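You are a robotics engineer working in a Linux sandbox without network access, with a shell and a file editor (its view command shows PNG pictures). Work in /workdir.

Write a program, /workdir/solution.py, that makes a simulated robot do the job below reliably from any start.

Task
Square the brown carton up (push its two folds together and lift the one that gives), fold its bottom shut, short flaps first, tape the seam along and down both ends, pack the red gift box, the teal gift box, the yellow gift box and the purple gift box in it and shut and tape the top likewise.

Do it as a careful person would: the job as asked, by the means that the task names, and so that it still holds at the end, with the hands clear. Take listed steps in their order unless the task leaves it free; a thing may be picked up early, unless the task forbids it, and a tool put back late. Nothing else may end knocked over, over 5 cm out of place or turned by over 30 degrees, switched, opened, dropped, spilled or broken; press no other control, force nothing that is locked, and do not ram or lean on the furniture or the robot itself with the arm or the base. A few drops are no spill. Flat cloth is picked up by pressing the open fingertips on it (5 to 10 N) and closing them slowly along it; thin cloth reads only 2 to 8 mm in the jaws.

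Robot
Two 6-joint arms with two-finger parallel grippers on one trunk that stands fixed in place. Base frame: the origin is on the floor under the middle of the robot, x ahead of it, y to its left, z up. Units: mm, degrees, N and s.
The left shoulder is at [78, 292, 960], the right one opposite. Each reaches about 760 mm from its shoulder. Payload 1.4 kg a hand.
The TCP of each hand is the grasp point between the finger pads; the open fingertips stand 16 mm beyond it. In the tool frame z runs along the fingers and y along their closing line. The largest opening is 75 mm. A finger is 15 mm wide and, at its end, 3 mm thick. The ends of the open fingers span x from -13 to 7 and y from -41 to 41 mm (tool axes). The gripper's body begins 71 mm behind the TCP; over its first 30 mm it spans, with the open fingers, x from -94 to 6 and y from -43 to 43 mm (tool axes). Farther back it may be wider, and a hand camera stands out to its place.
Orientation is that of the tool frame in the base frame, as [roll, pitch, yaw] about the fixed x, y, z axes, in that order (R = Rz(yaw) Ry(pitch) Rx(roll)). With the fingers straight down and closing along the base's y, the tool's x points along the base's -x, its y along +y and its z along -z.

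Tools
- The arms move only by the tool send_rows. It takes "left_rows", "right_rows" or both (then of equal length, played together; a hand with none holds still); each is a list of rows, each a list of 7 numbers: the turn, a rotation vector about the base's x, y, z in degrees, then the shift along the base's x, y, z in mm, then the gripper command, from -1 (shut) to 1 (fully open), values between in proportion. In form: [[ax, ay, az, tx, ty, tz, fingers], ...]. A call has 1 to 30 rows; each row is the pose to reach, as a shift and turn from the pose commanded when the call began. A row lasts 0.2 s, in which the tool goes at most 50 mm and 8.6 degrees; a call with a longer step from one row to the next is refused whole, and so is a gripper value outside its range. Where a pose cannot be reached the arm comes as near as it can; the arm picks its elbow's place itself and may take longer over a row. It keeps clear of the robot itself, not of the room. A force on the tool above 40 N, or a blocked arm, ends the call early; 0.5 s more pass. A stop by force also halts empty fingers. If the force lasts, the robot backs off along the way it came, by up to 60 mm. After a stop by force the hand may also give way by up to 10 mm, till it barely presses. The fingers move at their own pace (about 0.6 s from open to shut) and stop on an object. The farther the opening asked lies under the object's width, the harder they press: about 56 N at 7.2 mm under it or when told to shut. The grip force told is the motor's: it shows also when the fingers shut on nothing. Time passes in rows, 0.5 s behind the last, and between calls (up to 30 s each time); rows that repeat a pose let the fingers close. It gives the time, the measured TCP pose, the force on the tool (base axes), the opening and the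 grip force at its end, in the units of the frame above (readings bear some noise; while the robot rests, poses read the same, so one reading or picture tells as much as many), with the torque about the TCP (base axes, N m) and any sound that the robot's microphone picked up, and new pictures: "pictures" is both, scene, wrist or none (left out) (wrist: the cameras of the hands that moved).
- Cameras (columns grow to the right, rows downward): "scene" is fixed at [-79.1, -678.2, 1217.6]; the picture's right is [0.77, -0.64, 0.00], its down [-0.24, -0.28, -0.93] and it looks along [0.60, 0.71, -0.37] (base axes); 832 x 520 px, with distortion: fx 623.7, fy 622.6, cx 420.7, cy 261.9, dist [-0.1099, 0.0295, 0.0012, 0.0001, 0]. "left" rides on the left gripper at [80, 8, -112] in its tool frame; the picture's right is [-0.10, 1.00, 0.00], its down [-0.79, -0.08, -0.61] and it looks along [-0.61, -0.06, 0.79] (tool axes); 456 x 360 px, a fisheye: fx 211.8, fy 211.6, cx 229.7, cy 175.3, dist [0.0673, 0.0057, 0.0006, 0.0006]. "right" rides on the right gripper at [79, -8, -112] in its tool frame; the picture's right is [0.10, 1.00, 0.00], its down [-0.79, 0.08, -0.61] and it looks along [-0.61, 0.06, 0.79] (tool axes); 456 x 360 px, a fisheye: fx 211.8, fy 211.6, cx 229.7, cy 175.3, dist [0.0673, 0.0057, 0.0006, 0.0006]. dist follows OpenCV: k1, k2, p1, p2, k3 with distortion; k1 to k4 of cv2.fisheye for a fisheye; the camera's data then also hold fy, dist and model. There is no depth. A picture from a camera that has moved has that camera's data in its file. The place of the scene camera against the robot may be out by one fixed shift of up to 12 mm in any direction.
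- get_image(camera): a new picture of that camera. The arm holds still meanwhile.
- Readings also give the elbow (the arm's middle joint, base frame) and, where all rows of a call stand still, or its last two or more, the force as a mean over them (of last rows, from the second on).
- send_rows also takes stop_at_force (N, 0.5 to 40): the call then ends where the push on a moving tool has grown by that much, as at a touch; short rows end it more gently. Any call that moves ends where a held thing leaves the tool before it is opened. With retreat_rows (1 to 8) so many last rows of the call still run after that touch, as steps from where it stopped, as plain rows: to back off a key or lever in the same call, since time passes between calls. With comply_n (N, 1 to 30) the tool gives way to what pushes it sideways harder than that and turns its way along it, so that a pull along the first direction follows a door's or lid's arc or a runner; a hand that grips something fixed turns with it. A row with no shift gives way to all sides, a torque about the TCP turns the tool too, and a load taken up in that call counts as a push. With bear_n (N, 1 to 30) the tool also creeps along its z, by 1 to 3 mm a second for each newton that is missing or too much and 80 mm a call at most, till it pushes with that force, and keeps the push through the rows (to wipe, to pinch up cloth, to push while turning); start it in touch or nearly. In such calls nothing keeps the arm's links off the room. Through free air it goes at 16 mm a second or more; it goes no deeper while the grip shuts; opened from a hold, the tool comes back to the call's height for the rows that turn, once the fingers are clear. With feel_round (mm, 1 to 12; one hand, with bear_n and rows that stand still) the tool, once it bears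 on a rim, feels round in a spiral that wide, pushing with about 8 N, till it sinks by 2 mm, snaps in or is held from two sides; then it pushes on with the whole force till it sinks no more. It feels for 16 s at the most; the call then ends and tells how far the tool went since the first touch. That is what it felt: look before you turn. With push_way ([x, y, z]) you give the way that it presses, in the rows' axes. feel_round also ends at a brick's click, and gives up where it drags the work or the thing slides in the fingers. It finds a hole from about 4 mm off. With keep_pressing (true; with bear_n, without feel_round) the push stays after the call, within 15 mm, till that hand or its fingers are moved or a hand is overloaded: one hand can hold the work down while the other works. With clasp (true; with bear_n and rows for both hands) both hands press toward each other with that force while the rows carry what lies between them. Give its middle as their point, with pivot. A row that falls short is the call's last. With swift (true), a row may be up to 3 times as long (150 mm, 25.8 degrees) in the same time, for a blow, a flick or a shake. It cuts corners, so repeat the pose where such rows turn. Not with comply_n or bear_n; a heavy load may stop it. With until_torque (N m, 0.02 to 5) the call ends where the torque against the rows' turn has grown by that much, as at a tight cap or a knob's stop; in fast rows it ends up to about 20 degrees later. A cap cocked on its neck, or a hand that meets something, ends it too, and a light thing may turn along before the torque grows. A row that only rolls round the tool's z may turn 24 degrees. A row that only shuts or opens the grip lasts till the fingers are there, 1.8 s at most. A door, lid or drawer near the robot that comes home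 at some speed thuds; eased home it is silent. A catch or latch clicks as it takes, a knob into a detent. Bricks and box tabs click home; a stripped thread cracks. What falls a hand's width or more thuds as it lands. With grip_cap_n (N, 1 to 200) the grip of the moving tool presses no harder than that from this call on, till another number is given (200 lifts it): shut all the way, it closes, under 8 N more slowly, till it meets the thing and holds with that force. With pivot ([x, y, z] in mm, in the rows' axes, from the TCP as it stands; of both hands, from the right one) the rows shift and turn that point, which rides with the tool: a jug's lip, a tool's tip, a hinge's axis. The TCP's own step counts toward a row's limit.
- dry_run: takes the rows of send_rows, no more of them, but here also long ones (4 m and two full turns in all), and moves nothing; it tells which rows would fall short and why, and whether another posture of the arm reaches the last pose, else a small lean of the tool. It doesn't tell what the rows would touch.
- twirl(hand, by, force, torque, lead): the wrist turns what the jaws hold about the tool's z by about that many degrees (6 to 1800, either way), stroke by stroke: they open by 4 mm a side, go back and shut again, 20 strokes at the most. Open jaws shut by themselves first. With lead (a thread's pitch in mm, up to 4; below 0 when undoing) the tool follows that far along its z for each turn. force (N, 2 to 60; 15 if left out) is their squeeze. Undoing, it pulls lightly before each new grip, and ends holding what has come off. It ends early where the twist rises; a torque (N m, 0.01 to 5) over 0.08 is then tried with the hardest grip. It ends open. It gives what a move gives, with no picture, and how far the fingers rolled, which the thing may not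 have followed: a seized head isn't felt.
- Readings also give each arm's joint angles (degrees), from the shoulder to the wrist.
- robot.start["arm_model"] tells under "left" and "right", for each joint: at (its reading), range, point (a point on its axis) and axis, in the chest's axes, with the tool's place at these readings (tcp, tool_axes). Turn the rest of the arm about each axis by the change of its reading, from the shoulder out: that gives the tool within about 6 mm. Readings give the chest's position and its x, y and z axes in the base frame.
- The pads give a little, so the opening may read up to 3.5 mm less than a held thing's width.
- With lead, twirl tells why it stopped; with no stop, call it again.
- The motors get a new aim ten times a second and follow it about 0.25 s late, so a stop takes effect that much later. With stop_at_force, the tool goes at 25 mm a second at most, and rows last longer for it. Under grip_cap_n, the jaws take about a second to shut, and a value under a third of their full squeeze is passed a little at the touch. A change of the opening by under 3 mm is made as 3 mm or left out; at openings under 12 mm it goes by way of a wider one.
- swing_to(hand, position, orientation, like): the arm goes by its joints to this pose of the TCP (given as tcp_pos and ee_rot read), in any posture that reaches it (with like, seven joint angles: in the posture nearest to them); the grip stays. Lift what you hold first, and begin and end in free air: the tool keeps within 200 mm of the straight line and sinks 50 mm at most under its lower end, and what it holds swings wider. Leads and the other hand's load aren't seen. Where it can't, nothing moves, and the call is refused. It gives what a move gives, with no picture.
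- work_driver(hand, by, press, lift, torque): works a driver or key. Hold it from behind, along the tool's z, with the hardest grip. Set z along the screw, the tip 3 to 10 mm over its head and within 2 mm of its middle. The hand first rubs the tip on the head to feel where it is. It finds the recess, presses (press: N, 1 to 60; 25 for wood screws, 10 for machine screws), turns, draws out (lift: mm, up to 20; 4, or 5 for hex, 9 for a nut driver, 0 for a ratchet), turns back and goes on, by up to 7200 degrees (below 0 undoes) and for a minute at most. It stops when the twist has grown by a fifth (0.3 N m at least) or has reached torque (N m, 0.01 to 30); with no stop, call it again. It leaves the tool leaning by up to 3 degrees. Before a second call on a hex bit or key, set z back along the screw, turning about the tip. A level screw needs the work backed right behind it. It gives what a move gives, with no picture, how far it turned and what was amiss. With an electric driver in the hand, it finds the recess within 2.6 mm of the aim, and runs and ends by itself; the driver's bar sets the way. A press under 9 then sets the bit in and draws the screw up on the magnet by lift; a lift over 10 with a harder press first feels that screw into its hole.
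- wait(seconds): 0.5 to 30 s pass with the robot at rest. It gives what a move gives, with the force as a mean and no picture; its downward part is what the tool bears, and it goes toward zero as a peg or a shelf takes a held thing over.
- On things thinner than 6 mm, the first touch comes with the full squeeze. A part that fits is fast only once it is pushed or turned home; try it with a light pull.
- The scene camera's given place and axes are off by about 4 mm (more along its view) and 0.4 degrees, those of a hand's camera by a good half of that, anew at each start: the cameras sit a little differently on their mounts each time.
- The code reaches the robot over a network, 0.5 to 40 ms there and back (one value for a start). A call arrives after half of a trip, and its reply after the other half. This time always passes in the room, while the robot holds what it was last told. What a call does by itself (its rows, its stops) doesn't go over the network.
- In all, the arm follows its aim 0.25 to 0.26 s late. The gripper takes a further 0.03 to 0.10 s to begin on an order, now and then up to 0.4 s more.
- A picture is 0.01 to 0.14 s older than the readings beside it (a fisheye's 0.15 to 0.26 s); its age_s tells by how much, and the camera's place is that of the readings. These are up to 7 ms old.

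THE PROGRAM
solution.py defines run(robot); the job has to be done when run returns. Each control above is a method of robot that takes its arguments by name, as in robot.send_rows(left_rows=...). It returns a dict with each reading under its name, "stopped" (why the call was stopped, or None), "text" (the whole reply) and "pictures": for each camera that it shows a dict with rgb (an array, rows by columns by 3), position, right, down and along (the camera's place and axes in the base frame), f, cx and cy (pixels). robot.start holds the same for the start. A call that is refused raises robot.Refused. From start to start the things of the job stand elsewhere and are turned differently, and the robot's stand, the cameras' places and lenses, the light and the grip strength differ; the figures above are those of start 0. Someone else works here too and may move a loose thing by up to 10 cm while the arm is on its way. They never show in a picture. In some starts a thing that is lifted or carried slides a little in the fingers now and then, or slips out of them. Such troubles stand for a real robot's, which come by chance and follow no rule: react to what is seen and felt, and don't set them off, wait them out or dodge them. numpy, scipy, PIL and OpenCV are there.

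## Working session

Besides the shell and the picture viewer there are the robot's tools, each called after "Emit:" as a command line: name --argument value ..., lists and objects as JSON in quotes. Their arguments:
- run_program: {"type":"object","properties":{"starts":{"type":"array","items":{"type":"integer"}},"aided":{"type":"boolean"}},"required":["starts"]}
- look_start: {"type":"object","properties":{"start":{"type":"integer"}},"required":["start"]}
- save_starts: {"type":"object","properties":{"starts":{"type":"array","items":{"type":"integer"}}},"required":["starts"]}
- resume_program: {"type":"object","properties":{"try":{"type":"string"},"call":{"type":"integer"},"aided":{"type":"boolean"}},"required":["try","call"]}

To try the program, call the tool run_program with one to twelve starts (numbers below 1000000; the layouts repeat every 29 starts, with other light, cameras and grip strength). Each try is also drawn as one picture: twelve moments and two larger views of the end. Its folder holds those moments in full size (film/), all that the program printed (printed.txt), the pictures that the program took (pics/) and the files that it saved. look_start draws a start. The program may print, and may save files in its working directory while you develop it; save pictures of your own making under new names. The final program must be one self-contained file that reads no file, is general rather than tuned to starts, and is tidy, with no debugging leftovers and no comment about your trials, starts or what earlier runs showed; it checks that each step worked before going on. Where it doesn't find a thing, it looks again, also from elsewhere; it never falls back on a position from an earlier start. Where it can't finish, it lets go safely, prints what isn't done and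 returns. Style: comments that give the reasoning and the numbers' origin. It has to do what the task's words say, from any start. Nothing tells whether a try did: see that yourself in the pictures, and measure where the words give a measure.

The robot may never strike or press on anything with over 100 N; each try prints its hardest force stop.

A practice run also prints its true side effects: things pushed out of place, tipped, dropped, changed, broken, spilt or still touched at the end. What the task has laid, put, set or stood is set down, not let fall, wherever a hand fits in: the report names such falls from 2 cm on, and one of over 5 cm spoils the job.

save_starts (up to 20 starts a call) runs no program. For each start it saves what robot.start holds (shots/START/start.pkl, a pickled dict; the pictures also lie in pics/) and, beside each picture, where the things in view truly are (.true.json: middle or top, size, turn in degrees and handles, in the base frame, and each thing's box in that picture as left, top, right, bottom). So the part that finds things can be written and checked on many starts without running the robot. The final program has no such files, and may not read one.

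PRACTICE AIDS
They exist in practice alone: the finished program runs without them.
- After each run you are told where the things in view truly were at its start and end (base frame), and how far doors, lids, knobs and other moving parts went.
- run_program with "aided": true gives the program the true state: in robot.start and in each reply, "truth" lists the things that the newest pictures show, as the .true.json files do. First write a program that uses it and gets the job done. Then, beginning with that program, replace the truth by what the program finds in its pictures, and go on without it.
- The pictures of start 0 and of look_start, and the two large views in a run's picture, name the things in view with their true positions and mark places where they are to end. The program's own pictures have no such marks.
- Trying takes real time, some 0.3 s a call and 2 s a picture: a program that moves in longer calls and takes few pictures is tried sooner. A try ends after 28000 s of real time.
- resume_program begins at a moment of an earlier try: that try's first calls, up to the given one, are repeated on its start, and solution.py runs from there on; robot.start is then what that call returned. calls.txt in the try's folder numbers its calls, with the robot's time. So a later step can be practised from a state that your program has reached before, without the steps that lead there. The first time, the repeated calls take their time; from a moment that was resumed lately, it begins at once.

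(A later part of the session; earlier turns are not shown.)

```bash
cd /workdir; sed -n 330,660p src/f_steps.py
```

```text
            if abs(arms.at("left")[2] - origin[2] - above) < 1.5:
                break
        arms.go({"left": pin(inmost, above)}, pace=4)  # against the upper flap's edge, which pushes the carton a little
        arms.go({"left": [pin(inmost + 3, 0, force) for force in (1, 4, 9)]}, pace=4)
        height = arms.at("left")[2] - origin[2]
        note('ledge', height)  # DEV
        if not ajar and not -2 < height < 5:  # the table is 3.5 mm lower, the upper layer 8 mm higher
            raise Trouble("the left fingertip has missed the lower layer")

        arms.go({"right": ramp(252, 0, -1.5 * Z - 4 * U)}, pace=4)
        arms.go({"right": [lift(c) for c in np.linspace(0, AJAR, 4)]}, pace=8, learn=0.8, slack=30)
        if ajar:
            arms.go({"right": [lift(c) for c in np.linspace(AJAR, widest, 10)]}, pace=12)
            arms.wait(9)  # a crease keeps more of its bend when it is held
            self.eyes.peek()  # DEV
            arms.go({"right": [lift(c, 0) for c in np.linspace(widest, 45, 7)]})
            away = [lift(45, 0), ramp(0, 0)._replace(at=at(*RAMP_CLEAR))]
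        else:
            arms.go({"right": lift(AJAR)}, dwell=25)
            self.eyes.peek()  # DEV
            arms.go({"right": [lift(c, 0) for c in np.linspace(AJAR, 3, 4)]}, pace=12)
            away = [ramp(274, 10), ramp(274, 60)]
        arms.relax()
        arms.go({"left": [pin(inmost, 2), pin(-146, 8), pin(-142, 50)], "right": away[:1] + away})
        self.box = opened(0.62 * widest if ajar else 12)

    def stand_up(self):
        """Pinch the upper flap of the lying carton and turn it onto its far end, at the work place.

        The hand cannot lie level so near the robot: it comes down at the pitch `first`, and turns
        less than the carton does. The flap's crease takes up the difference."""
        arms, box = self.arms, self.box
        goal = self.berth = Carton.standing(*self.work_spot(box.sealed), WORK_YAW, box.corner, box.sealed)
        depth, half = goal.centre[2] - TABLE, box.centre[2] - TABLE
        steepest, free = 76, 66  # from `free` on, the carton stands on its far edge and drops onto its end

        def held(t, u, first):
            f = min(t / free, 1)
            U, ahead, _ = yawed(between(box.yaw, goal.yaw, ease(f))).T
            edge = between(box.centre - box.A * depth - Z * half, goal.centre - goal.N * half - Z * depth, ease(f))
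            lift = 10 * np.sqrt(abs(np.sin(np.pi * f))) - 3 * (t > free)
            centre = edge + turn(-U * t) @ (Z * half - ahead * depth) + Z * lift
            return flap_frame(box.but(centre=centre, U=U, A=turn(-U * t) @ -ahead), 1, u, t - between(first, steepest, f))

        def around_edge(u, first):
            """Where the open jaws have the flap, which is still level, between them."""
            p, F = held(0, u, first)
            return flap_frame(box, 1, u, 0)[0] + (FLAP - PINCH_AT) * (box.A - F[:, 2]) + 17 * np.tan(np.radians(first)) * unit(Z - F[:, 2] * F[2, 2])

        options = []
        for u, first in ((u, first) for u in (-50, -25, 0, 25) for first in (18, 26, 35)):
            frames = [held(t, u, first) for t in (0, 20, 40, 60, 75, 90)]
            stops = [Stop(p, F @ frames[0][1].T, self.around()) for p, F in frames]
            stops += [Stop(around_edge(u, first) + d * frames[0][1][:, 2], np.eye(3), self.around() + box.blocks((1, LONG, 1))) for d in (0, 50)]
            stops += [stops[5]._replace(at=stops[5].at + z * Z, blocks=goal.blocks((1, LONG, 1))) for z in (0, 50)]
            best = arms["right"].rank(stops, lambda G: (G[..., 2] @ box.U) ** 2 * 6, among=frames[0][1] @ PINCHES, point=ZERO, opening=46)
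            balance = u + 75 * cosd(box.corner)  # how far the pinch is from above the carton's middle
            options.append((best.cost[0] + abs(balance) / 15 + first / 8, best.room[0], u, first, frames[0][1].T @ best.R[0]))
        cost, room, u, first, grip = min(options, key=lambda o: o[0])
        note('stand', cost, room, u, first, grip.round(2).tolist())  # DEV
        if room < -3:
            raise Trouble("no way to turn the carton up")

        def way(t):
            p, F = held(t, u, first)
            return Way(p, F @ grip, point=ZERO)

        inside = way(0)._replace(at=around_edge(u, first), opening=46)
        before = inside._replace(at=inside.at - 50 * inside.R[:, 2])
        self.approach(right=before._replace(at=before.at + 15 * Z))
        arms.settle({"right": before})
        arms.go({"right": inside}, pace=10, learn=0.5)
        self.eyes.peek()  # DEV
        self.maybe = [box, goal]
        arms.grip({"right": way(0)}, *ON_FLAP)
        self.eyes.peek()  # DEV
        for start, end in ((0, 30), (30, free), (free, 90)):
            arms.go({"right": [way(t) for t in np.linspace(start, end, 6)[1:]]}, pace=14)
            self.eyes.peek()  # DEV
        done = way(90)._replace(at=between(way(90).at, flap_frame(goal, 1, u, 0)[0], 0.6), opening=44)
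        arms.go({"right": done}, dwell=3)
        arms.relax()
        arms.go({"right": done._replace(at=done.at + 55 * Z)})
        self.box = goal

    def pull_square(self):
        """Pinch both long flaps and pull the corners past square, since the creases spring back."""
        arms, box = self.arms, self.box
        goal = self.berth.but(corner=90)
        widest = 135 if box.corner < 85 else 100  # 135 is as far as the creases go; square already, it is only moved
        state = lambda f, corner: box.but(centre=between(box.centre, goal.centre, f), U=yawed(between(box.yaw, goal.yaw, f))[:, 0], corner=corner)

        def ranking(h, u):
            sign, stops = -SIDE[h], []
            for b, up, opening in ((box, 0, 36), (box, 48, 36), (state(1, widest), 0, 4), (goal, 0, 30), (goal, 45, 30)):
                p, F = flap_frame(b, sign, u, 0)
                stops.append(Stop(p + up * Z, b.axes @ box.axes.T, self.around() + b.blocks((1, LONG, sign)), [b.panel(LONG, sign, 0)], opening))
            return arms[h].rank(stops, lambda G: (G[..., 2] @ box.U) ** 2 * 4 + (70 - abs(u)) / 15, flap_frame(box, sign, u, 0)[1] @ PINCHES, ZERO, want=10)

        chosen, along = choose_both(**{h: merged({s * u: ranking(h, s * u) for u in (40, 55, 70)}) for h, s in SIDE.items()})

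        def ways(b, up=0, opening=None, pull=0):
            frames = {h: flap_frame(b, -SIDE[h], along[h], 0) for h in SIDE}
            line = unit(frames["right"][0] - frames["left"][0])
            return {h: Way(p + up * Z, b.axes @ box.axes.T @ chosen[h], opening, SIDE[h] * pull * line, ZERO) for h, (p, _) in frames.items()}

        self.approach(**ways(box, 48, 40))
        arms.settle(ways(box, 44))
        arms.go(ways(box), pace=10, learn=0.5)
        self.maybe = [box, goal]
        arms.grip(ways(box), *ON_FLAP)
        self.eyes.peek()  # DEV
        corners = np.linspace(box.corner, widest, 9)
        arms.go(together([ways(state(min(k / 4, 1), c), pull=min(k, 3)) for k, c in enumerate(corners)]), pace=12)
        self.eyes.peek()  # DEV
        arms.go(ways(state(1, widest), pull=6))
        arms.wait(10)
        self.eyes.peek()  # DEV
        arms.go(together([ways(state(1, c)) for c in np.linspace(widest, 90, 5)]), pace=15, learn=0.7)
        arms.go(ways(goal))
        self.eyes.peek()  # DEV
        arms.go(ways(goal, opening=30), dwell=3)
        arms.relax()
        arms.go(ways(goal, 48))
        self.box = goal

    # -------- folding

    def fold_short(self, folds):
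        """Push both short flaps in with the fingertips, to {hand: angle}; returns a function for the ways.

        Pushed from both ends at once, the light carton stays where it is. Without a bottom it would
        fold flat between two points, so the left hand is open and holds its wall's direction."""
        arms, box = self.arms, self.box
        opening = {"left": 0 if box.sealed else 66, "right": 0}
        among = {"left": ORIENTATIONS if box.sealed else np.array([frame(box.U * cosd(p) - Z * sind(p), -Z) for p in range(36, 70, 2)]), "right": ORIENTATIONS}
        # (n, the hand's first tilt); on the top, the left finger keeps out of the far flap's way
        variants = {"left": [(-36, 0), (-26, 0)] if box.sealed else [(0, 0)], "right": [(n, tilt) for n in (-12, 0) for tilt in (0, 14, 28)]}

        def place(h, variant, share, out):
            """The left hand steepens as its flap dips; the right one, which starts at the end of its reach, rights itself."""
            n, tilt = variants[h][int(variant)]
            hinge, outward, normal = box.flap(SHORT, SIDE[h], share * folds[h])
            T = turn(box.N * max(share * folds[h] - 100, 0) / 2 if h == "left" else box.U * tilt * (1 - share))
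            return hinge + PUSH_AT * outward + out * normal + n * box.N, T, normal

        def ranking(h, variant):
            s, stops = SIDE[h], []
            for share, out in ((0, 36), (0.3, 4), (0.55, 30), (0.7, 4), (1.02, 4)):
                stops.append(Stop(*place(h, variant, share, out)[:2], self.around() + box.blocks((1, SHORT, -1), (1, SHORT, 1)), [box.panel(SHORT, s, share * folds[h])]))
            if box.sealed and h == "left":
                stops[-1].blocks.extend(box.panel(LONG, 1, fold) for fold in range(10, 100, 10))
            slant = -Z - s * box.U * (1.1 if h == "left" else 0.3)
            return arms[h].rank(stops, lambda G: angle(G[..., 2], slant) ** 2 / 200 + np.abs(variants[h][variant]).sum() / 8,
                                among[h], opening=opening[h], keep=500, want=14)

        chosen, variant = choose_both(**{h: merged({k: ranking(h, k) for k in range(len(variants[h]))}) for h in SIDE})

        def ways(share, out=4, effort=dict.fromkeys(SIDE, 0)):
            places = {h: place(h, variant[h], share, out) for h in SIDE}
            return {h: Way(p, T @ chosen[h], opening[h], -normal * effort[h] * min(share * 8, 1)) for h, (p, T, normal) in places.items()}

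        def reached(h):
            hinge, outward, normal = box.flap(SHORT, SIDE[h], 70)
            return (74 + heading((arms.at(h) - hinge) @ np.array([outward, -normal]).T)) / folds[h]

        # The aim is never far ahead of the flaps: else the tips would slide down to the hinges.
        self.approach(**ways(0, 36))
        self.maybe = [box.but(flaps=(left, right, 0, 0)) for left in (0, 50) for right in (0, 50)]
        arms.go(ways(0, 24), learn=0.8)
        aim, done, effort = 0, 0, dict.fromkeys(SIDE, CREASE[SHORT] / PUSH_AT)
        while done < 0.975:
            last, aim = aim, min(max(done + 0.18, aim), 1)
            arms.go(together([ways(f, effort=effort) for f in np.linspace(last, aim, 3)]), pace=11, learn=0.6,
                    free={h: place(h, variant[h], aim, 0)[2] for h in SIDE}, slack=22)
            effort = {h: effort[h] + np.clip(0.1 * folds[h] * (aim - reached(h)), -1, 1.5) for h in SIDE}
            done = min(map(reached, SIDE))
            note('short', aim, [reached(h) * folds[h] for h in SIDE], list(effort.values()))  # DEV
            self.eyes.peek()  # DEV
            if max(effort.values()) > 13:
                raise Trouble("a short flap is stuck")
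        arms.wait(9)  # a crease keeps more of its bend when it is held
        return ways

    def leave_short(self, ways, *hands):
        self.arms.relax(*hands)
        self.arms.go({h: [ways(share, out)[h] for share, out in ((0.8, 4), (0.6, 10), (0.45, 36))] for h in hands})

    def ramps(self, beside=None):
        """Chooses how the hands lie on the long flaps' edges, the right one on the far flap; returns a function for their ways.

        The sloping fingers push a flap in and down at once, so that the carton doesn't slide."""
        arms, box = self.arms, self.box

        # (near flap, far flap, height over their edges); on the top, the far flap goes first
        moments = [(0, 0, 45), (0, 0, 0), *([(0, 30, 0), (0, HALF_SHUT, 0), (30, HALF_SHUT, 0)] if box.sealed else [(30, 30, 0)]), (HALF_SHUT, HALF_SHUT, 0), (90, 90, 0)]

        def ranking(h, u):
            sign, stops = SIDE[h], []
            for near, far, up in moments:
                own, other = (far, near)[::sign]
                stops.append(Stop(ramp_place(box, sign, u, 42, own, up), np.eye(3), self.around() + [box.panel(LONG, -sign, other)][:other < 90],
                                  [box.panel(LONG, sign, own), box.hull()]))
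            return arms[h].rank(stops, lambda G: (ridge_slopes(G, -sign * box.N).min(-1) - 42) ** 2 / 20 + 30 * shortfall(-sign * G[..., 2] @ box.U, 0.3) + abs(u) / 5
                                + 30 * shortfall(sign * G[..., 0] @ box.U, 0.1), want=16, other=beside if h == "right" else None)

        chosen, along = choose_both(**{h: merged({s * u: ranking(h, s * u) for u in (10, 26)}) for h, s in SIDE.items()})

        def ways(hands, fold, up=0, effort=1.0):
            result = {}
            for h in hands:
                sign, slopes = SIDE[h], ridge_slopes(chosen[h], -SIDE[h] * box.N)
                tilt = np.interp(fold, (0, 45, 65, 90), (slopes.min() - 10, 30, 20, 0))
                lever = np.interp(fold, (80 - slopes.min(), 90 - slopes.min()), (FLAP, FLAP - RAMP_REACH))
                force = (-sign * box.N * sind(tilt) - Z * cosd(tilt)) * CREASE[LONG] / lever / sind(tilt + fold)
                result[h] = Way(ramp_place(box, sign, along[h], slopes.min(), fold, up), chosen[h], 0, effort * force, RIDGE_TIPS[slopes.argmin()])
            return result

        return ways

    def start_long(self, ways, *hands):
        arms = self.arms
        self.approach(**ways(hands, 0, 45, 0))
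        self.maybe += [self.box.but(flaps=(90, 90, near, far)) for near in (0, 50) for far in (0, 50)]
        arms.go(ways(hands, 0, 25, 0), learn=0.8)
        arms.go(ways(hands, 0, 12, 0), learn=0.8)
        arms.go(ways(hands, 0, 0, 0.7), pace=9)
        self.bend_long(ways, hands, (0, 15, 32, HALF_SHUT))

    def bend_long(self, ways, hands, folds):
        for first, last in zip(folds, folds[1:]):
            self.arms.go(together([ways(hands, f) for f in np.linspace(first, last, 3)[1:]]), pace=9, learn=0.4, slack=26)
            self.eyes.peek()  # DEV

    def finish_long(self, ways):
        """Pressed flat for a while, the long flaps spring back only half way."""
        arms = self.arms
        self.bend_long(ways, SIDE, (HALF_SHUT, 72, 92))
        arms.go(ways(SIDE, 92, effort=1.35), dwell=20)
        self.eyes.peek()  # DEV
        arms.relax()
        arms.go(together([ways(SIDE, f, effort=0.2) for f in (90, 70, 45)] + [ways(SIDE, 35, 45, 0)]))
        self.box = self.box.but(flaps=(90, 90, 50, 50))

    def fold_bottom_short(self):
        """Bent in by 145 degrees, the short flaps spring back to level."""
        self.leave_short(self.fold_short({"left": 145, "right": 145}), *SIDE)
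        self.box = self.box.but(flaps=(90, 90, 0, 0))

    def fold_long(self):
        ramps = self.ramps()
        self.start_long(ramps, *SIDE)
        self.finish_long(ramps)

    def fold_top(self):
        """The gifts stop the left flap just past level, so the left hand holds it until the far flap is over it."""
        short = self.fold_short({"left": 97, "right": 145})
        self.leave_short(short, "right")
        self.box = self.box.but(flaps=(90, 90, 0, 0))
        self.maybe += [self.box.but(flaps=(58, 90, 0, 0))]
        ramps = self.ramps(beside=self.arms.body("left"))
        self.start_long(ramps, "right")
        self.arms.go(ramps(["right"], HALF_SHUT, effort=0.65))  # enough to hold it there: more, and it would creep on
        self.leave_short(short, "left")
        self.box = self.box.but(flaps=(90, 90, 0, HALF_SHUT))
        self.start_long(ramps, "left")
        self.finish_long(ramps)

    # -------- taping

    def grip_gun(self, grip):
        """Returns the gun's place."""
        arms, way = self.arms, on_gun(self.eyes.places["gun"], grip)
        self.travel(right=way._replace(at=way.at + 75 * Z, opening=52), left=ASIDE["left"])
        place = self.eyes.close_look("right", "gun", self.box)
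        way, self.home = on_gun(place, grip), self.home or place
        arms.settle({"right": way._replace(at=way.at + 40 * Z)})
        arms.settle({"right": way}, pace=12)
        arms.grip({"right": way}, *ON_HANDLE)
        return place

    def leave_gun(self, place, grip):
        arms, way = self.arms, on_gun(place, grip)
        arms.held["right"], self.eyes.places["gun"] = NOTHING, place
        self.carried.pop("right", None)
        arms.go({"right": way._replace(at=way.at - 3 * Z)}, pace=4)
        arms.go({"right": way._replace(opening=52)}, dwell=3)
        arms.relax()
        arms.go({"right": way._replace(at=way.at + 70 * Z)})

    def slide_gun(self, goal):
        """Slide and turn the lying gun on its board."""
        arms = self.arms
        path = lambda start: [Place(between(start.foot, goal.foot, f), between(start.yaw, goal.yaw, f)) for f in np.linspace(0, 1, 7)]
        grip = max([gun_grip(lean, -1, -226) for lean in (0, 8, 16, 24)],
                   key=lambda g: min(14, *(arms.solve("right", on_gun(p, g))[1] for p in path(self.eyes.places["gun"]))))
        arms.go({"right": [on_gun(p, grip)._replace(force=2.5 * Z) for p in path(self.grip_gun(grip))]}, pace=9)
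        self.leave_gun(goal, grip)

    def return_gun(self):
        if self.home and "gun" in self.eyes.places:
            self.slide_gun(self.home)

    def working_margin(self, place):
        way = on_gun(place, WORKING_GRIP)
        return min(self.arms.solve("right", way._replace(at=way.at + z * Z))[1] for z in (0, 75))

    def gun_station(self):
        """Where the gun must lie for the working grip, which the last joint can't turn to as the gun is found."""
        gun = self.home or self.eyes.places["gun"]
        options = [(back, Place(gun.foot - back * yawed(gun.yaw)[:, 0], yaw)) for back in range(0, 141, 20) for yaw in range(10, 81, 3)]
        return min(options, key=lambda o: shortfall(self.working_margin(o[1]), 9) + o[0] / 20 + o[1].yaw / 10)[1]

    def take_gun(self):
        arms, (p, R) = self.arms, WORKING_GRIP
        if self.working_margin(self.eyes.places["gun"]) < 3:
            self.slide_gun(self.gun_station())
            self.look()
        place = self.grip_gun(WORKING_GRIP)
        arms.held["right"] = Held(arms.width("right"), np.c_[(GUN_BALLS[:, :3] - p) @ R, GUN_BALLS[:, 3]], (GUN_CENTRE - p) @ R, GUN_WEIGHT)
        self.carried["right"] = "gun", self.eyes.places.pop("gun"), WORKING_GRIP
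        way = on_gun(place, WORKING_GRIP)
        arms.go({"right": [way._replace(at=way.at + z * Z) for z in (15, 75)]}, pace=10)

    def put_gun(self):
        arms, (_, place, grip) = self.arms, self.carried["right"]
        way = on_gun(place, grip)
        self.travel(pace=26, right=way._replace(at=way.at + 75 * Z))
        arms.go({"right": way._replace(at=way.at + 25 * Z)}, learn=0.8)
        arms.go({"right": way._replace(at=way.at + 8 * Z)}, pace=8, learn=0.8)
        arms.go({"right": way}, pace=4)
```

```bash
cd /workdir; sed -n 660,965p src/f_steps.py
```

```text
        arms.go({"right": way}, pace=4)
        self.leave_gun(place, grip)

    def gun(self, u, a, tilt, force=ZERO):
        """The gun with its roller on the seam's line, its handle leaning by `tilt` to the left."""
        U, (grip_at, grip) = self.box.U, WORKING_GRIP
        axes = np.array([U * sind(tilt) - Z * cosd(tilt), Z * sind(tilt) + U * cosd(tilt), -self.box.N]).T
        return Way(self.box.point(u, 0, a), axes @ grip, None, force, -grip_at @ grip)

    def far_lean(self):
        """The gun's tilt on the left wall: under 45 degrees the blade cuts, and too far over the hand meets the robot's plate."""
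        room = lambda tilt: clearance(self.arms.body("right", self.arms.solve("right", self.gun(-ON_WALL - 5, -52, tilt))[0]), ROOM)
        return max([tilt for tilt in range(52, 63, 2) if room(tilt) > 0] + [52])

    def follow(self, sign):
        """The roller on an end wall shows how far the carton has slid."""
        slid = self.box.local(self.arms.at("right"))[0] - sign * ON_WALL
        note('slid', slid)  # DEV
        self.box = self.box.but(centre=self.box.centre + self.box.U * slid)

    def tape_on(self):
        """Roll the gun up the right wall and along the seam; returns the sounds of both."""
        arms, U, gun = self.arms, self.box.U, self.gun

        # The left hand's two fingertips hold the two long flaps down, and the carton against the
        # roller. The steeper the hand, the harder it can press and the better its pads grip.
        def hold(a, opening, force=ZERO, pitch=None):
            return Way(self.box.point(-50, 0, a), frame(U * cosd(pitch or steepest) - Z * sind(pitch or steepest), -U), opening, force)

        steepest = max([p for p in range(40, 86, 3) if all(arms.solve("left", hold(a, 0, pitch=p))[1] > 9 for a in (0, 75))] + [40])
        note('holder', steepest)  # DEV
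        self.travel(pace=26, right=gun(ON_WALL + 40, -20, -3))
        self.approach(left=hold(75, 75))
        self.maybe = [self.box, self.box.but(flaps=(90,) * 4)]
        arms.settle({"left": hold(58, 75), "right": gun(ON_WALL + 18, -40, -3)})
        arms.go({"left": [hold(38, 70, -4 * Z), hold(24, 58, -9 * Z), hold(10, 50, -11 * Z)]}, pace=8, learn=0.5, free={"left": Z})
        pressing = hold(6, 50, -17 * Z)
        arms.go({"left": pressing, "right": gun(ON_WALL, -40, -3, -1 * U)}, pace=6, learn=0.6, free={"left": Z, "right": U})
        self.eyes.peek()  # DEV
        self.tied = True
        arms.listen()
        arms.go({"left": pressing._replace(force=pressing.force + 2.5 * U), "right": gun(ON_WALL, -40, -3, -6.5 * U)}, pace=6, learn=0.6, free={"left": Z, "right": U})
        arms.go({"right": gun(ON_WALL, -18, -3, 1.5 * Z - 6.5 * U)}, pace=6, learn=0.4, free={"right": U})
        self.eyes.peek()  # DEV
        self.follow(1)
        sounds = [arms.listen()]
        arms.go({"right": [gun(ON_WALL, -2, -3, 1.5 * Z - 6 * U), gun(ON_WALL - 4, ON_TOP + 2, 0, Z - 1.5 * U), gun(ON_WALL - 26, ON_TOP + 3, 0, -U)]}, pace=6)
        arms.go({"right": [gun(ON_WALL - 28, ON_TOP, 0, -U - 7 * Z), gun(70, ON_TOP, 0, -U - 9 * Z)]}, pace=7, learn=0.6, free={"right": Z})
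        arms.go({"right": gun(45, ON_TOP, 0, -U - 9 * Z)}, pace=7, learn=0.6, free={"right": Z})
        self.eyes.peek()  # DEV

        # The tape holds the flaps now. The left hand makes way, and presses beside the seam.
        lean = self.far_lean()
        along = [(5, ON_TOP, 12), (-35, ON_TOP, 26), (-65, ON_TOP, 40), (-90, ON_TOP, lean - 4)]
        down = [(-ON_WALL - 10, 0, lean), (-ON_WALL, -48, lean), (-ON_WALL - 8, -48, 28)]
        passing = np.concatenate([arms.body("right", arms.solve("right", gun(*w))[0]) for w in along + down])
        best = merged({u: arms["left"].rank([Stop(self.box.point(u, 58, a), blocks=self.around(), near=[self.box.hull()]) for a in (6, 45)],
                               lambda G: (angle(G[..., 2], -Z) - 40) ** 2 / 300, other=passing, want=22, keep=1200) for u in (-78, -40, 0)})
        note('press', best.cost[0], best.room[0], best.variant[0], (self.box.axes.T @ best.R[0]).T[[0, 2]].round(2).tolist())  # DEV
        press = lambda a, force=ZERO: Way(self.box.point(best.variant[0], 58, a), best.R[0], 0, force)
        arms.relax("left")
        arms.go({"left": [pressing._replace(at=arms.at("left"), force=ZERO), hold(60, 50)]})
        self.travel(left=press(50))
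        arms.go({"left": press(20)}, learn=0.8)
        arms.go({"left": [press(6, -2 * Z), press(6, -15 * Z)]}, pace=9)
        self.eyes.peek()  # DEV
        for w in along:
            arms.go({"right": gun(*w, -U - 7 * Z)}, pace=8, learn=0.6, free={"right": Z}, slack=22)
        return sounds + [arms.listen()]

    def tape_off(self):
        """Roll down the left wall; returns the sounds of that."""
        arms, U, gun, pressing, lean = self.arms, self.box.U, self.gun, self.arms.way["left"], self.far_lean()
        arms.nudge["right"] = arms.nudge["right"] + Z * (arms.way["right"].at - arms.at("right"))[2]  # the roller is known to be on the top
        arms.go({"right": [gun(-105, ON_TOP, lean, -U - 5 * Z), gun(-ON_WALL, ON_TOP - 6, lean, -U - Z), gun(-ON_WALL - 10, -10, lean, -Z)]}, pace=6)
        self.eyes.peek()  # DEV
        arms.go({"right": gun(-ON_WALL, -12, lean, 2.5 * U - Z)}, pace=6, learn=0.6, free={"right": U})  # higher, it would roll back over the corner
        self.follow(-1)
        arms.listen()
        arms.go({"left": pressing._replace(force=pressing.force - 2.5 * U), "right": gun(-ON_WALL, -14, lean, 6 * U - Z)}, pace=6, learn=0.5, free={"left": Z, "right": U})
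        self.eyes.peek()  # DEV
        for a in (-32, -50):
            arms.go({"right": gun(-ON_WALL, a, lean, 6 * U - Z)}, pace=6, learn=0.5, free={"right": U})
            self.eyes.peek()  # DEV
        return [arms.listen()]

    def cut(self):
        """At the foot of the left wall, the gun is raised till its blade cuts the tape."""
        arms, gun, left = self.arms, self.gun, self.arms.way["left"]._replace(force=ZERO)
        for out, a, tilt, push in ((3, -50, 36, 4), (8, -50, 24, 3), (8, -62, 24, 3), (14, -66, 12, 2)):
            arms.go({"right": gun(-ON_WALL - out, a, tilt, push * self.box.U)}, pace=9)
            if "snap" in arms.listen():
                break
        else:
            raise Trouble("the tape isn't cut")
        self.tied = False
        arms.relax()
        arms.go({"left": [left, left._replace(at=left.at + 14 * Z)], "right": [gun(-ON_WALL - 25, -45, 40), gun(-ON_WALL - 40, -30, 45)]})
        self.box = self.box.but(flaps=(90,) * 4)
        self.travel(pace=26, left=ASIDE["left"], right=gun(ON_WALL, 80, 0))

    def tape(self):
        """Tape that is laid rips off the roll: the seam counts as taped if each stretch was heard, and no spot is seen bare."""
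        self.take_gun()
        sounds = self.tape_on() + self.tape_off()
        self.cut()
        self.put_gun()
        self.look()
        note('sounds', [s.count('rip') for s in sounds])  # DEV
        if all("rip" in heard for heard in sounds) and min(self.box.flaps) > 75 and not self.eyes.bare_spots(self.box):
            self.strips += 1

    # -------- turning over

    def clasp(self, state, stages):
        """The shut fingertips clasp the carton by its end walls and take it through the stages.

        state(t) gives the point between the fingertips, the hands' turn, and the carton."""
        arms, first, last = self.arms, stages[0], stages[-1]

        def ranking(h):
            s, stops = SIDE[h], []
            for t, out in ((first, 30), *((t, 3) for t in stages), (last, 30)):
                axle, T, carton = state(t)
                stops.append(Stop(axle + s * carton.U * (113.5 + out), T, self.around() + carton.blocks()))
            return arms[h].rank(stops, lambda G: (angle(G[..., 2], -s * self.box.U) - 45) ** 2 / 100, want=12)

        chosen, _ = choose_both(**{h: ranking(h) for h in SIDE})

        def ways(t, out=3, push=4.5, up=0):
            axle, T, carton = state(t)
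            return {h: Way(axle + s * carton.U * (113.5 + out) + up * Z, T @ chosen[h], 0, -s * carton.U * push) for h, s in SIDE.items()}

        self.approach(**ways(first, 40, 0, 15))
        arms.settle(ways(first, 20, 0))
        arms.go(ways(first, push=1), pace=5, learn=0.5, free={h: self.box.U for h in SIDE})
        arms.go(ways(first), pace=4, dwell=2)
        self.eyes.peek()  # DEV
        for a, b in zip(stages, stages[1:]):
            arms.go(together([ways(t) for t in np.linspace(a, b, 6)[1:]]), pace=9)
            self.eyes.peek()  # DEV
        arms.relax()
        arms.go(together([ways(last, push=0), ways(last, 30, 0)]), pace=8)

    def move_back(self):
        box = self.box

        def state(f):
            spin = yawed(f * (self.berth.yaw - box.yaw))
            carton = box.but(centre=between(box.centre, self.berth.centre, f), U=spin @ box.U)
            return carton.point(0, 0, -30), spin, carton

        self.moves += 1
        self.clasp(state, (0, 0.5, 1))
        self.box = state(1)[2]

    def tip_over(self):
        """Lay the carton on its far wall, so that its open end faces the robot.

        It is clasped nearer to the robot than its weight: then the weight turns it the same way as
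        the hands do. Past `turned` it pivots on its far edge."""
        box, yaw, turned = self.box, -76.0, 55
        ahead = yawed(yaw)[:, 1]
        goal = Carton.lying(*(self.spot(227 + 30, 180, yaw, (455, -150)) + 37 * ahead[:2]), yaw, sealed=True)
        half, tall = 78.5, HALF_HEIGHT[LONG] + FLAP

        def state(t):
            f = ease(t / turned)
            spin = yawed(f * (yaw - box.yaw))
            U = spin @ box.U
            edge = between(box.centre + half * box.N - tall * Z, goal.centre + tall * goal.A - half * Z, f)
            axes = turn(-U * t) @ spin @ box.axes
            centre = edge + axes @ [0, -half, tall] + Z * np.interp(t, (0, 15, turned - 8, turned + 12, 90), (0, 8, 12, 0, -3))
            return centre + axes @ [0, -40, 13], turn(-U * min(t, turned)) @ spin, box.but(centre=centre, U=U, A=axes[:, 2])

        self.maybe = [box, goal, Carton.standing(*goal.centre[:2], yaw, sealed=True)]
        self.clasp(state, (0, 28, turned, 90))
        self.box = goal

    # -------- packing

    def beside(self, name):
        """Everything but this gift."""
        return ROOM + self.eyes.blocks(name) + self.box.blocks()

    def pick(self, h, name, grip):
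        arms, eyes = self.arms, self.eyes
        self.travel(**{h: on_gift(gift_pose(eyes.places[name], 70), grip, 75), OTHER[h]: ASIDE[OTHER[h]]})
        gift = eyes.close_look(h, name, self.box)
        arms.settle({h: on_gift(gift_pose(gift, 42), grip)})
        arms.settle({h: on_gift(gift_pose(gift), grip)}, pace=12)
        arms.grip({h: on_gift(gift_pose(gift), grip)}, *ON_GIFT)
        arms.held[h] = Held(arms.width(h), np.c_[(GIFT_BALLS[:, :3] - GIFT_GRIP * Z) @ grip, GIFT_BALLS[:, 3]])
        self.carried[h] = name, eyes.places.pop(name), grip
        arms.go({h: [on_gift(gift_pose(gift, up), grip) for up in (12, OVER_GIFTS)]})

    def release(self, h, way, opening):
        """Aimed a little low, the gift is sure to stand when the jaws open."""
        arms = self.arms
        arms.go({h: way._replace(at=way.at - 3 * Z)}, pace=5)
        arms.held[h] = NOTHING
        del self.carried[h]
        arms.go({h: arms.way[h]._replace(opening=opening)}, dwell=3)

    def set_down(self, h, goal, grip):
        arms, name = self.arms, self.carried[h][0]
        self.travel(pace=30, **{h: on_gift(gift_pose(goal, OVER_GIFTS), grip)})
        arms.go({h: on_gift(gift_pose(goal, 18), grip)}, learn=0.85)
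        self.release(h, on_gift(gift_pose(goal), grip), 75)
        self.eyes.places[name] = goal
        arms.go({h: on_gift(gift_pose(goal, 60), grip)})

    def hand_over(self, name, hands, leans):
        """The best way for one of these hands to stand a gift where the right hand can take it at one of the leans.

        Returns (cost, hand, the gift's place, its new place, grip)."""
        arms, eyes, gift, blocks = self.arms, self.eyes, self.eyes.places[name], self.beside(name)
        x, y = (v.ravel() for v in np.meshgrid(np.arange(eyes.edge + 36, 620, 14.0), np.arange(-380, 220, 14.0)))
        feet, board = np.c_[x, y, np.full_like(x, TABLE)], eyes.boards["gift"]
        on_board = np.abs((feet - board.centre) @ board.axes)[:, :2].max(1) < board.half[0] - 30
        feet[on_board, 2] = ON_BOARD
        room = clearance(dots(feet + 5 * Z)[:, None], [b for b in eyes.blocks(name) if b is not board] + [self.box.hull()])
        feet = feet[(room > 52) & (on_board | (clearance(dots(feet + 5 * Z)[:, None], [board]) > 44))]
        turns = lambda lean: yawed(np.arange(0, 360, 15)) @ DOWN @ about(1, -lean)

        def costs(h, lean):
            """For each foot and each turn of the hand."""
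            (q, low), (_, high) = (arms[h].inverse(feet[:, None] + (GIFT_GRIP + up) * Z, turns(lean)) for up in (0, OVER_GIFTS))
            cost = shortfall(np.minimum(low, high), 14) / 4
            near = cost < 40
            cost[near] += shortfall(clearance(arms[h].body(q[near], 75)[:, TIPS:], blocks), 14) / 4
            return cost + 1000 * ~near

        # The gift is square, so the second hand may take it a quarter turn or more from the first.
        then = np.tile(np.min([costs("right", lean) for lean in leans], 0).reshape(-1, 4, 6).min(1), 4) + norm(feet - gift.foot)[:, None] / 100
        options = [(np.inf,)]
        # A gift on its side is taken aslant by one of its ends, and comes upright as the hand leans the other way.
        for h, end in product(hands, (0, 180) if gift.tipped else (0,)):
            start = gift._replace(yaw=gift.yaw + end)
            grips = gift_grips(arms[h], [gift_pose(start, up) for up in (0, OVER_GIFTS)], blocks, leans=ASLANT if gift.tipped else LEANS[::2])
            for lean, k in zip(*np.unique(grips.variant, return_index=True)):
                if grips.cost[k] < 60:
                    total = grips.cost[k] + costs(h, lean) + then
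                    i, j = np.unravel_index(total.argmin(), total.shape)
                    options.append((total[i, j], h, start, Place(feet[i], heading(turns(lean)[j] @ grips.R[k][0])), grips.R[k]))
        best = min(options, key=lambda o: o[0])
        note('transfer', *best[:2], *[g.foot for g in best[3:4]], *[angle(g[:, 2], -Z) for g in best[4:]])  # DEV
        return best

    def pack(self, name):
        """Only the right hand reaches into the carton. A gift that it can't take as it must hold it there is first stood elsewhere."""
        arms, gift, slot = self.arms, self.eyes.places[name], SLOTS[len(self.filled)]
        path = slot_path(self.box, slot)
        packed = [Block(self.box.point(u, n, -54), self.box.axes, GIFT) for u, n, _ in self.filled.values()]
        into = gift_grips(arms["right"], path, self.beside(name) + packed, 66)
        pick = gift_grips(arms["right"], [gift_pose(gift, up) for up in (0, OVER_GIFTS)], self.beside(name))
        total = into.cost[:, None] - into.cost[0] + pick.cost + 1e6 * (gift.tipped + (into.variant[:, None] != pick.variant))
        i, j = np.unravel_index(total.argmin(), total.shape)
        note('pack', name, into.cost[0], into.variant[0], total[i, j], into.variant[i], into.room[i], pick.room[j])  # DEV
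        if total[i, j] > 12:
            cost, *move = self.hand_over(name, SIDE, into.variant[:1])
            if min(cost, total[i, j]) > 35:  # then the left hand brings it just into the right hand's reach
                cost, *move = min((cost, *move), self.hand_over(name, ["left"], (24, 36, 48)), key=lambda o: o[0])
            if min(cost, total[i, j]) > 90:
                raise Trouble(f"the {name} gift box can't be brought to the carton")
            if cost + 12 < total[i, j]:
                h, self.eyes.places[name], goal, grip = move
                self.pick(h, name, grip)
                return self.set_down(h, goal, grip)
        grip = into.R[i]
        self.pick("right", name, pick.R[j])
        ways = [on_gift(pose, grip) for pose in path]
        self.approach(pace=30, right=ways[0])
        arms.settle({"right": ways[0]})
        self.eyes.peek("right")  # DEV
        arms.go({"right": ways[1:3]}, learn=0.85)
        arms.go({"right": ways[3]}, pace=10, learn=0.6)
        self.eyes.peek("right")  # DEV
        arms.go({"right": ways[4]._replace(at=ways[4].at + 6 * Z)}, pace=10, learn=0.6)
        self.release("right", ways[4], 66)
        self.filled[name] = slot
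        arms.go({"right": [ways[3], ways[1]]})
        self.eyes.peek("right")  # DEV
        if not self.eyes.sees_inside("right", name, self.box):
            del self.filled[name]
            self.eyes.places[name] = Place(np.array([*self.box.centre[:2], TABLE]), 0)
            self.eyes.missing.add(name)


def run(robot):
    job, tries = Job(robot), Counter()
    try:
        job.box = job.eyes.survey()
        while steps := job.to_do():
            what, how = steps[0]
            tries[what] += 1
            if tries[what] > TRIES:
                raise Trouble(f"{TRIES} tries to {what} have failed")
            print(what)
            job.attempt(how)
        print("Done.")
    except (Trouble, robot.Refused) as trouble:
        print("Giving up:", trouble)
        if job.box:
            job.give_up()
        print("Not done:", "; ".join(what for what, _ in job.to_do()) if job.box else "the whole job")
```

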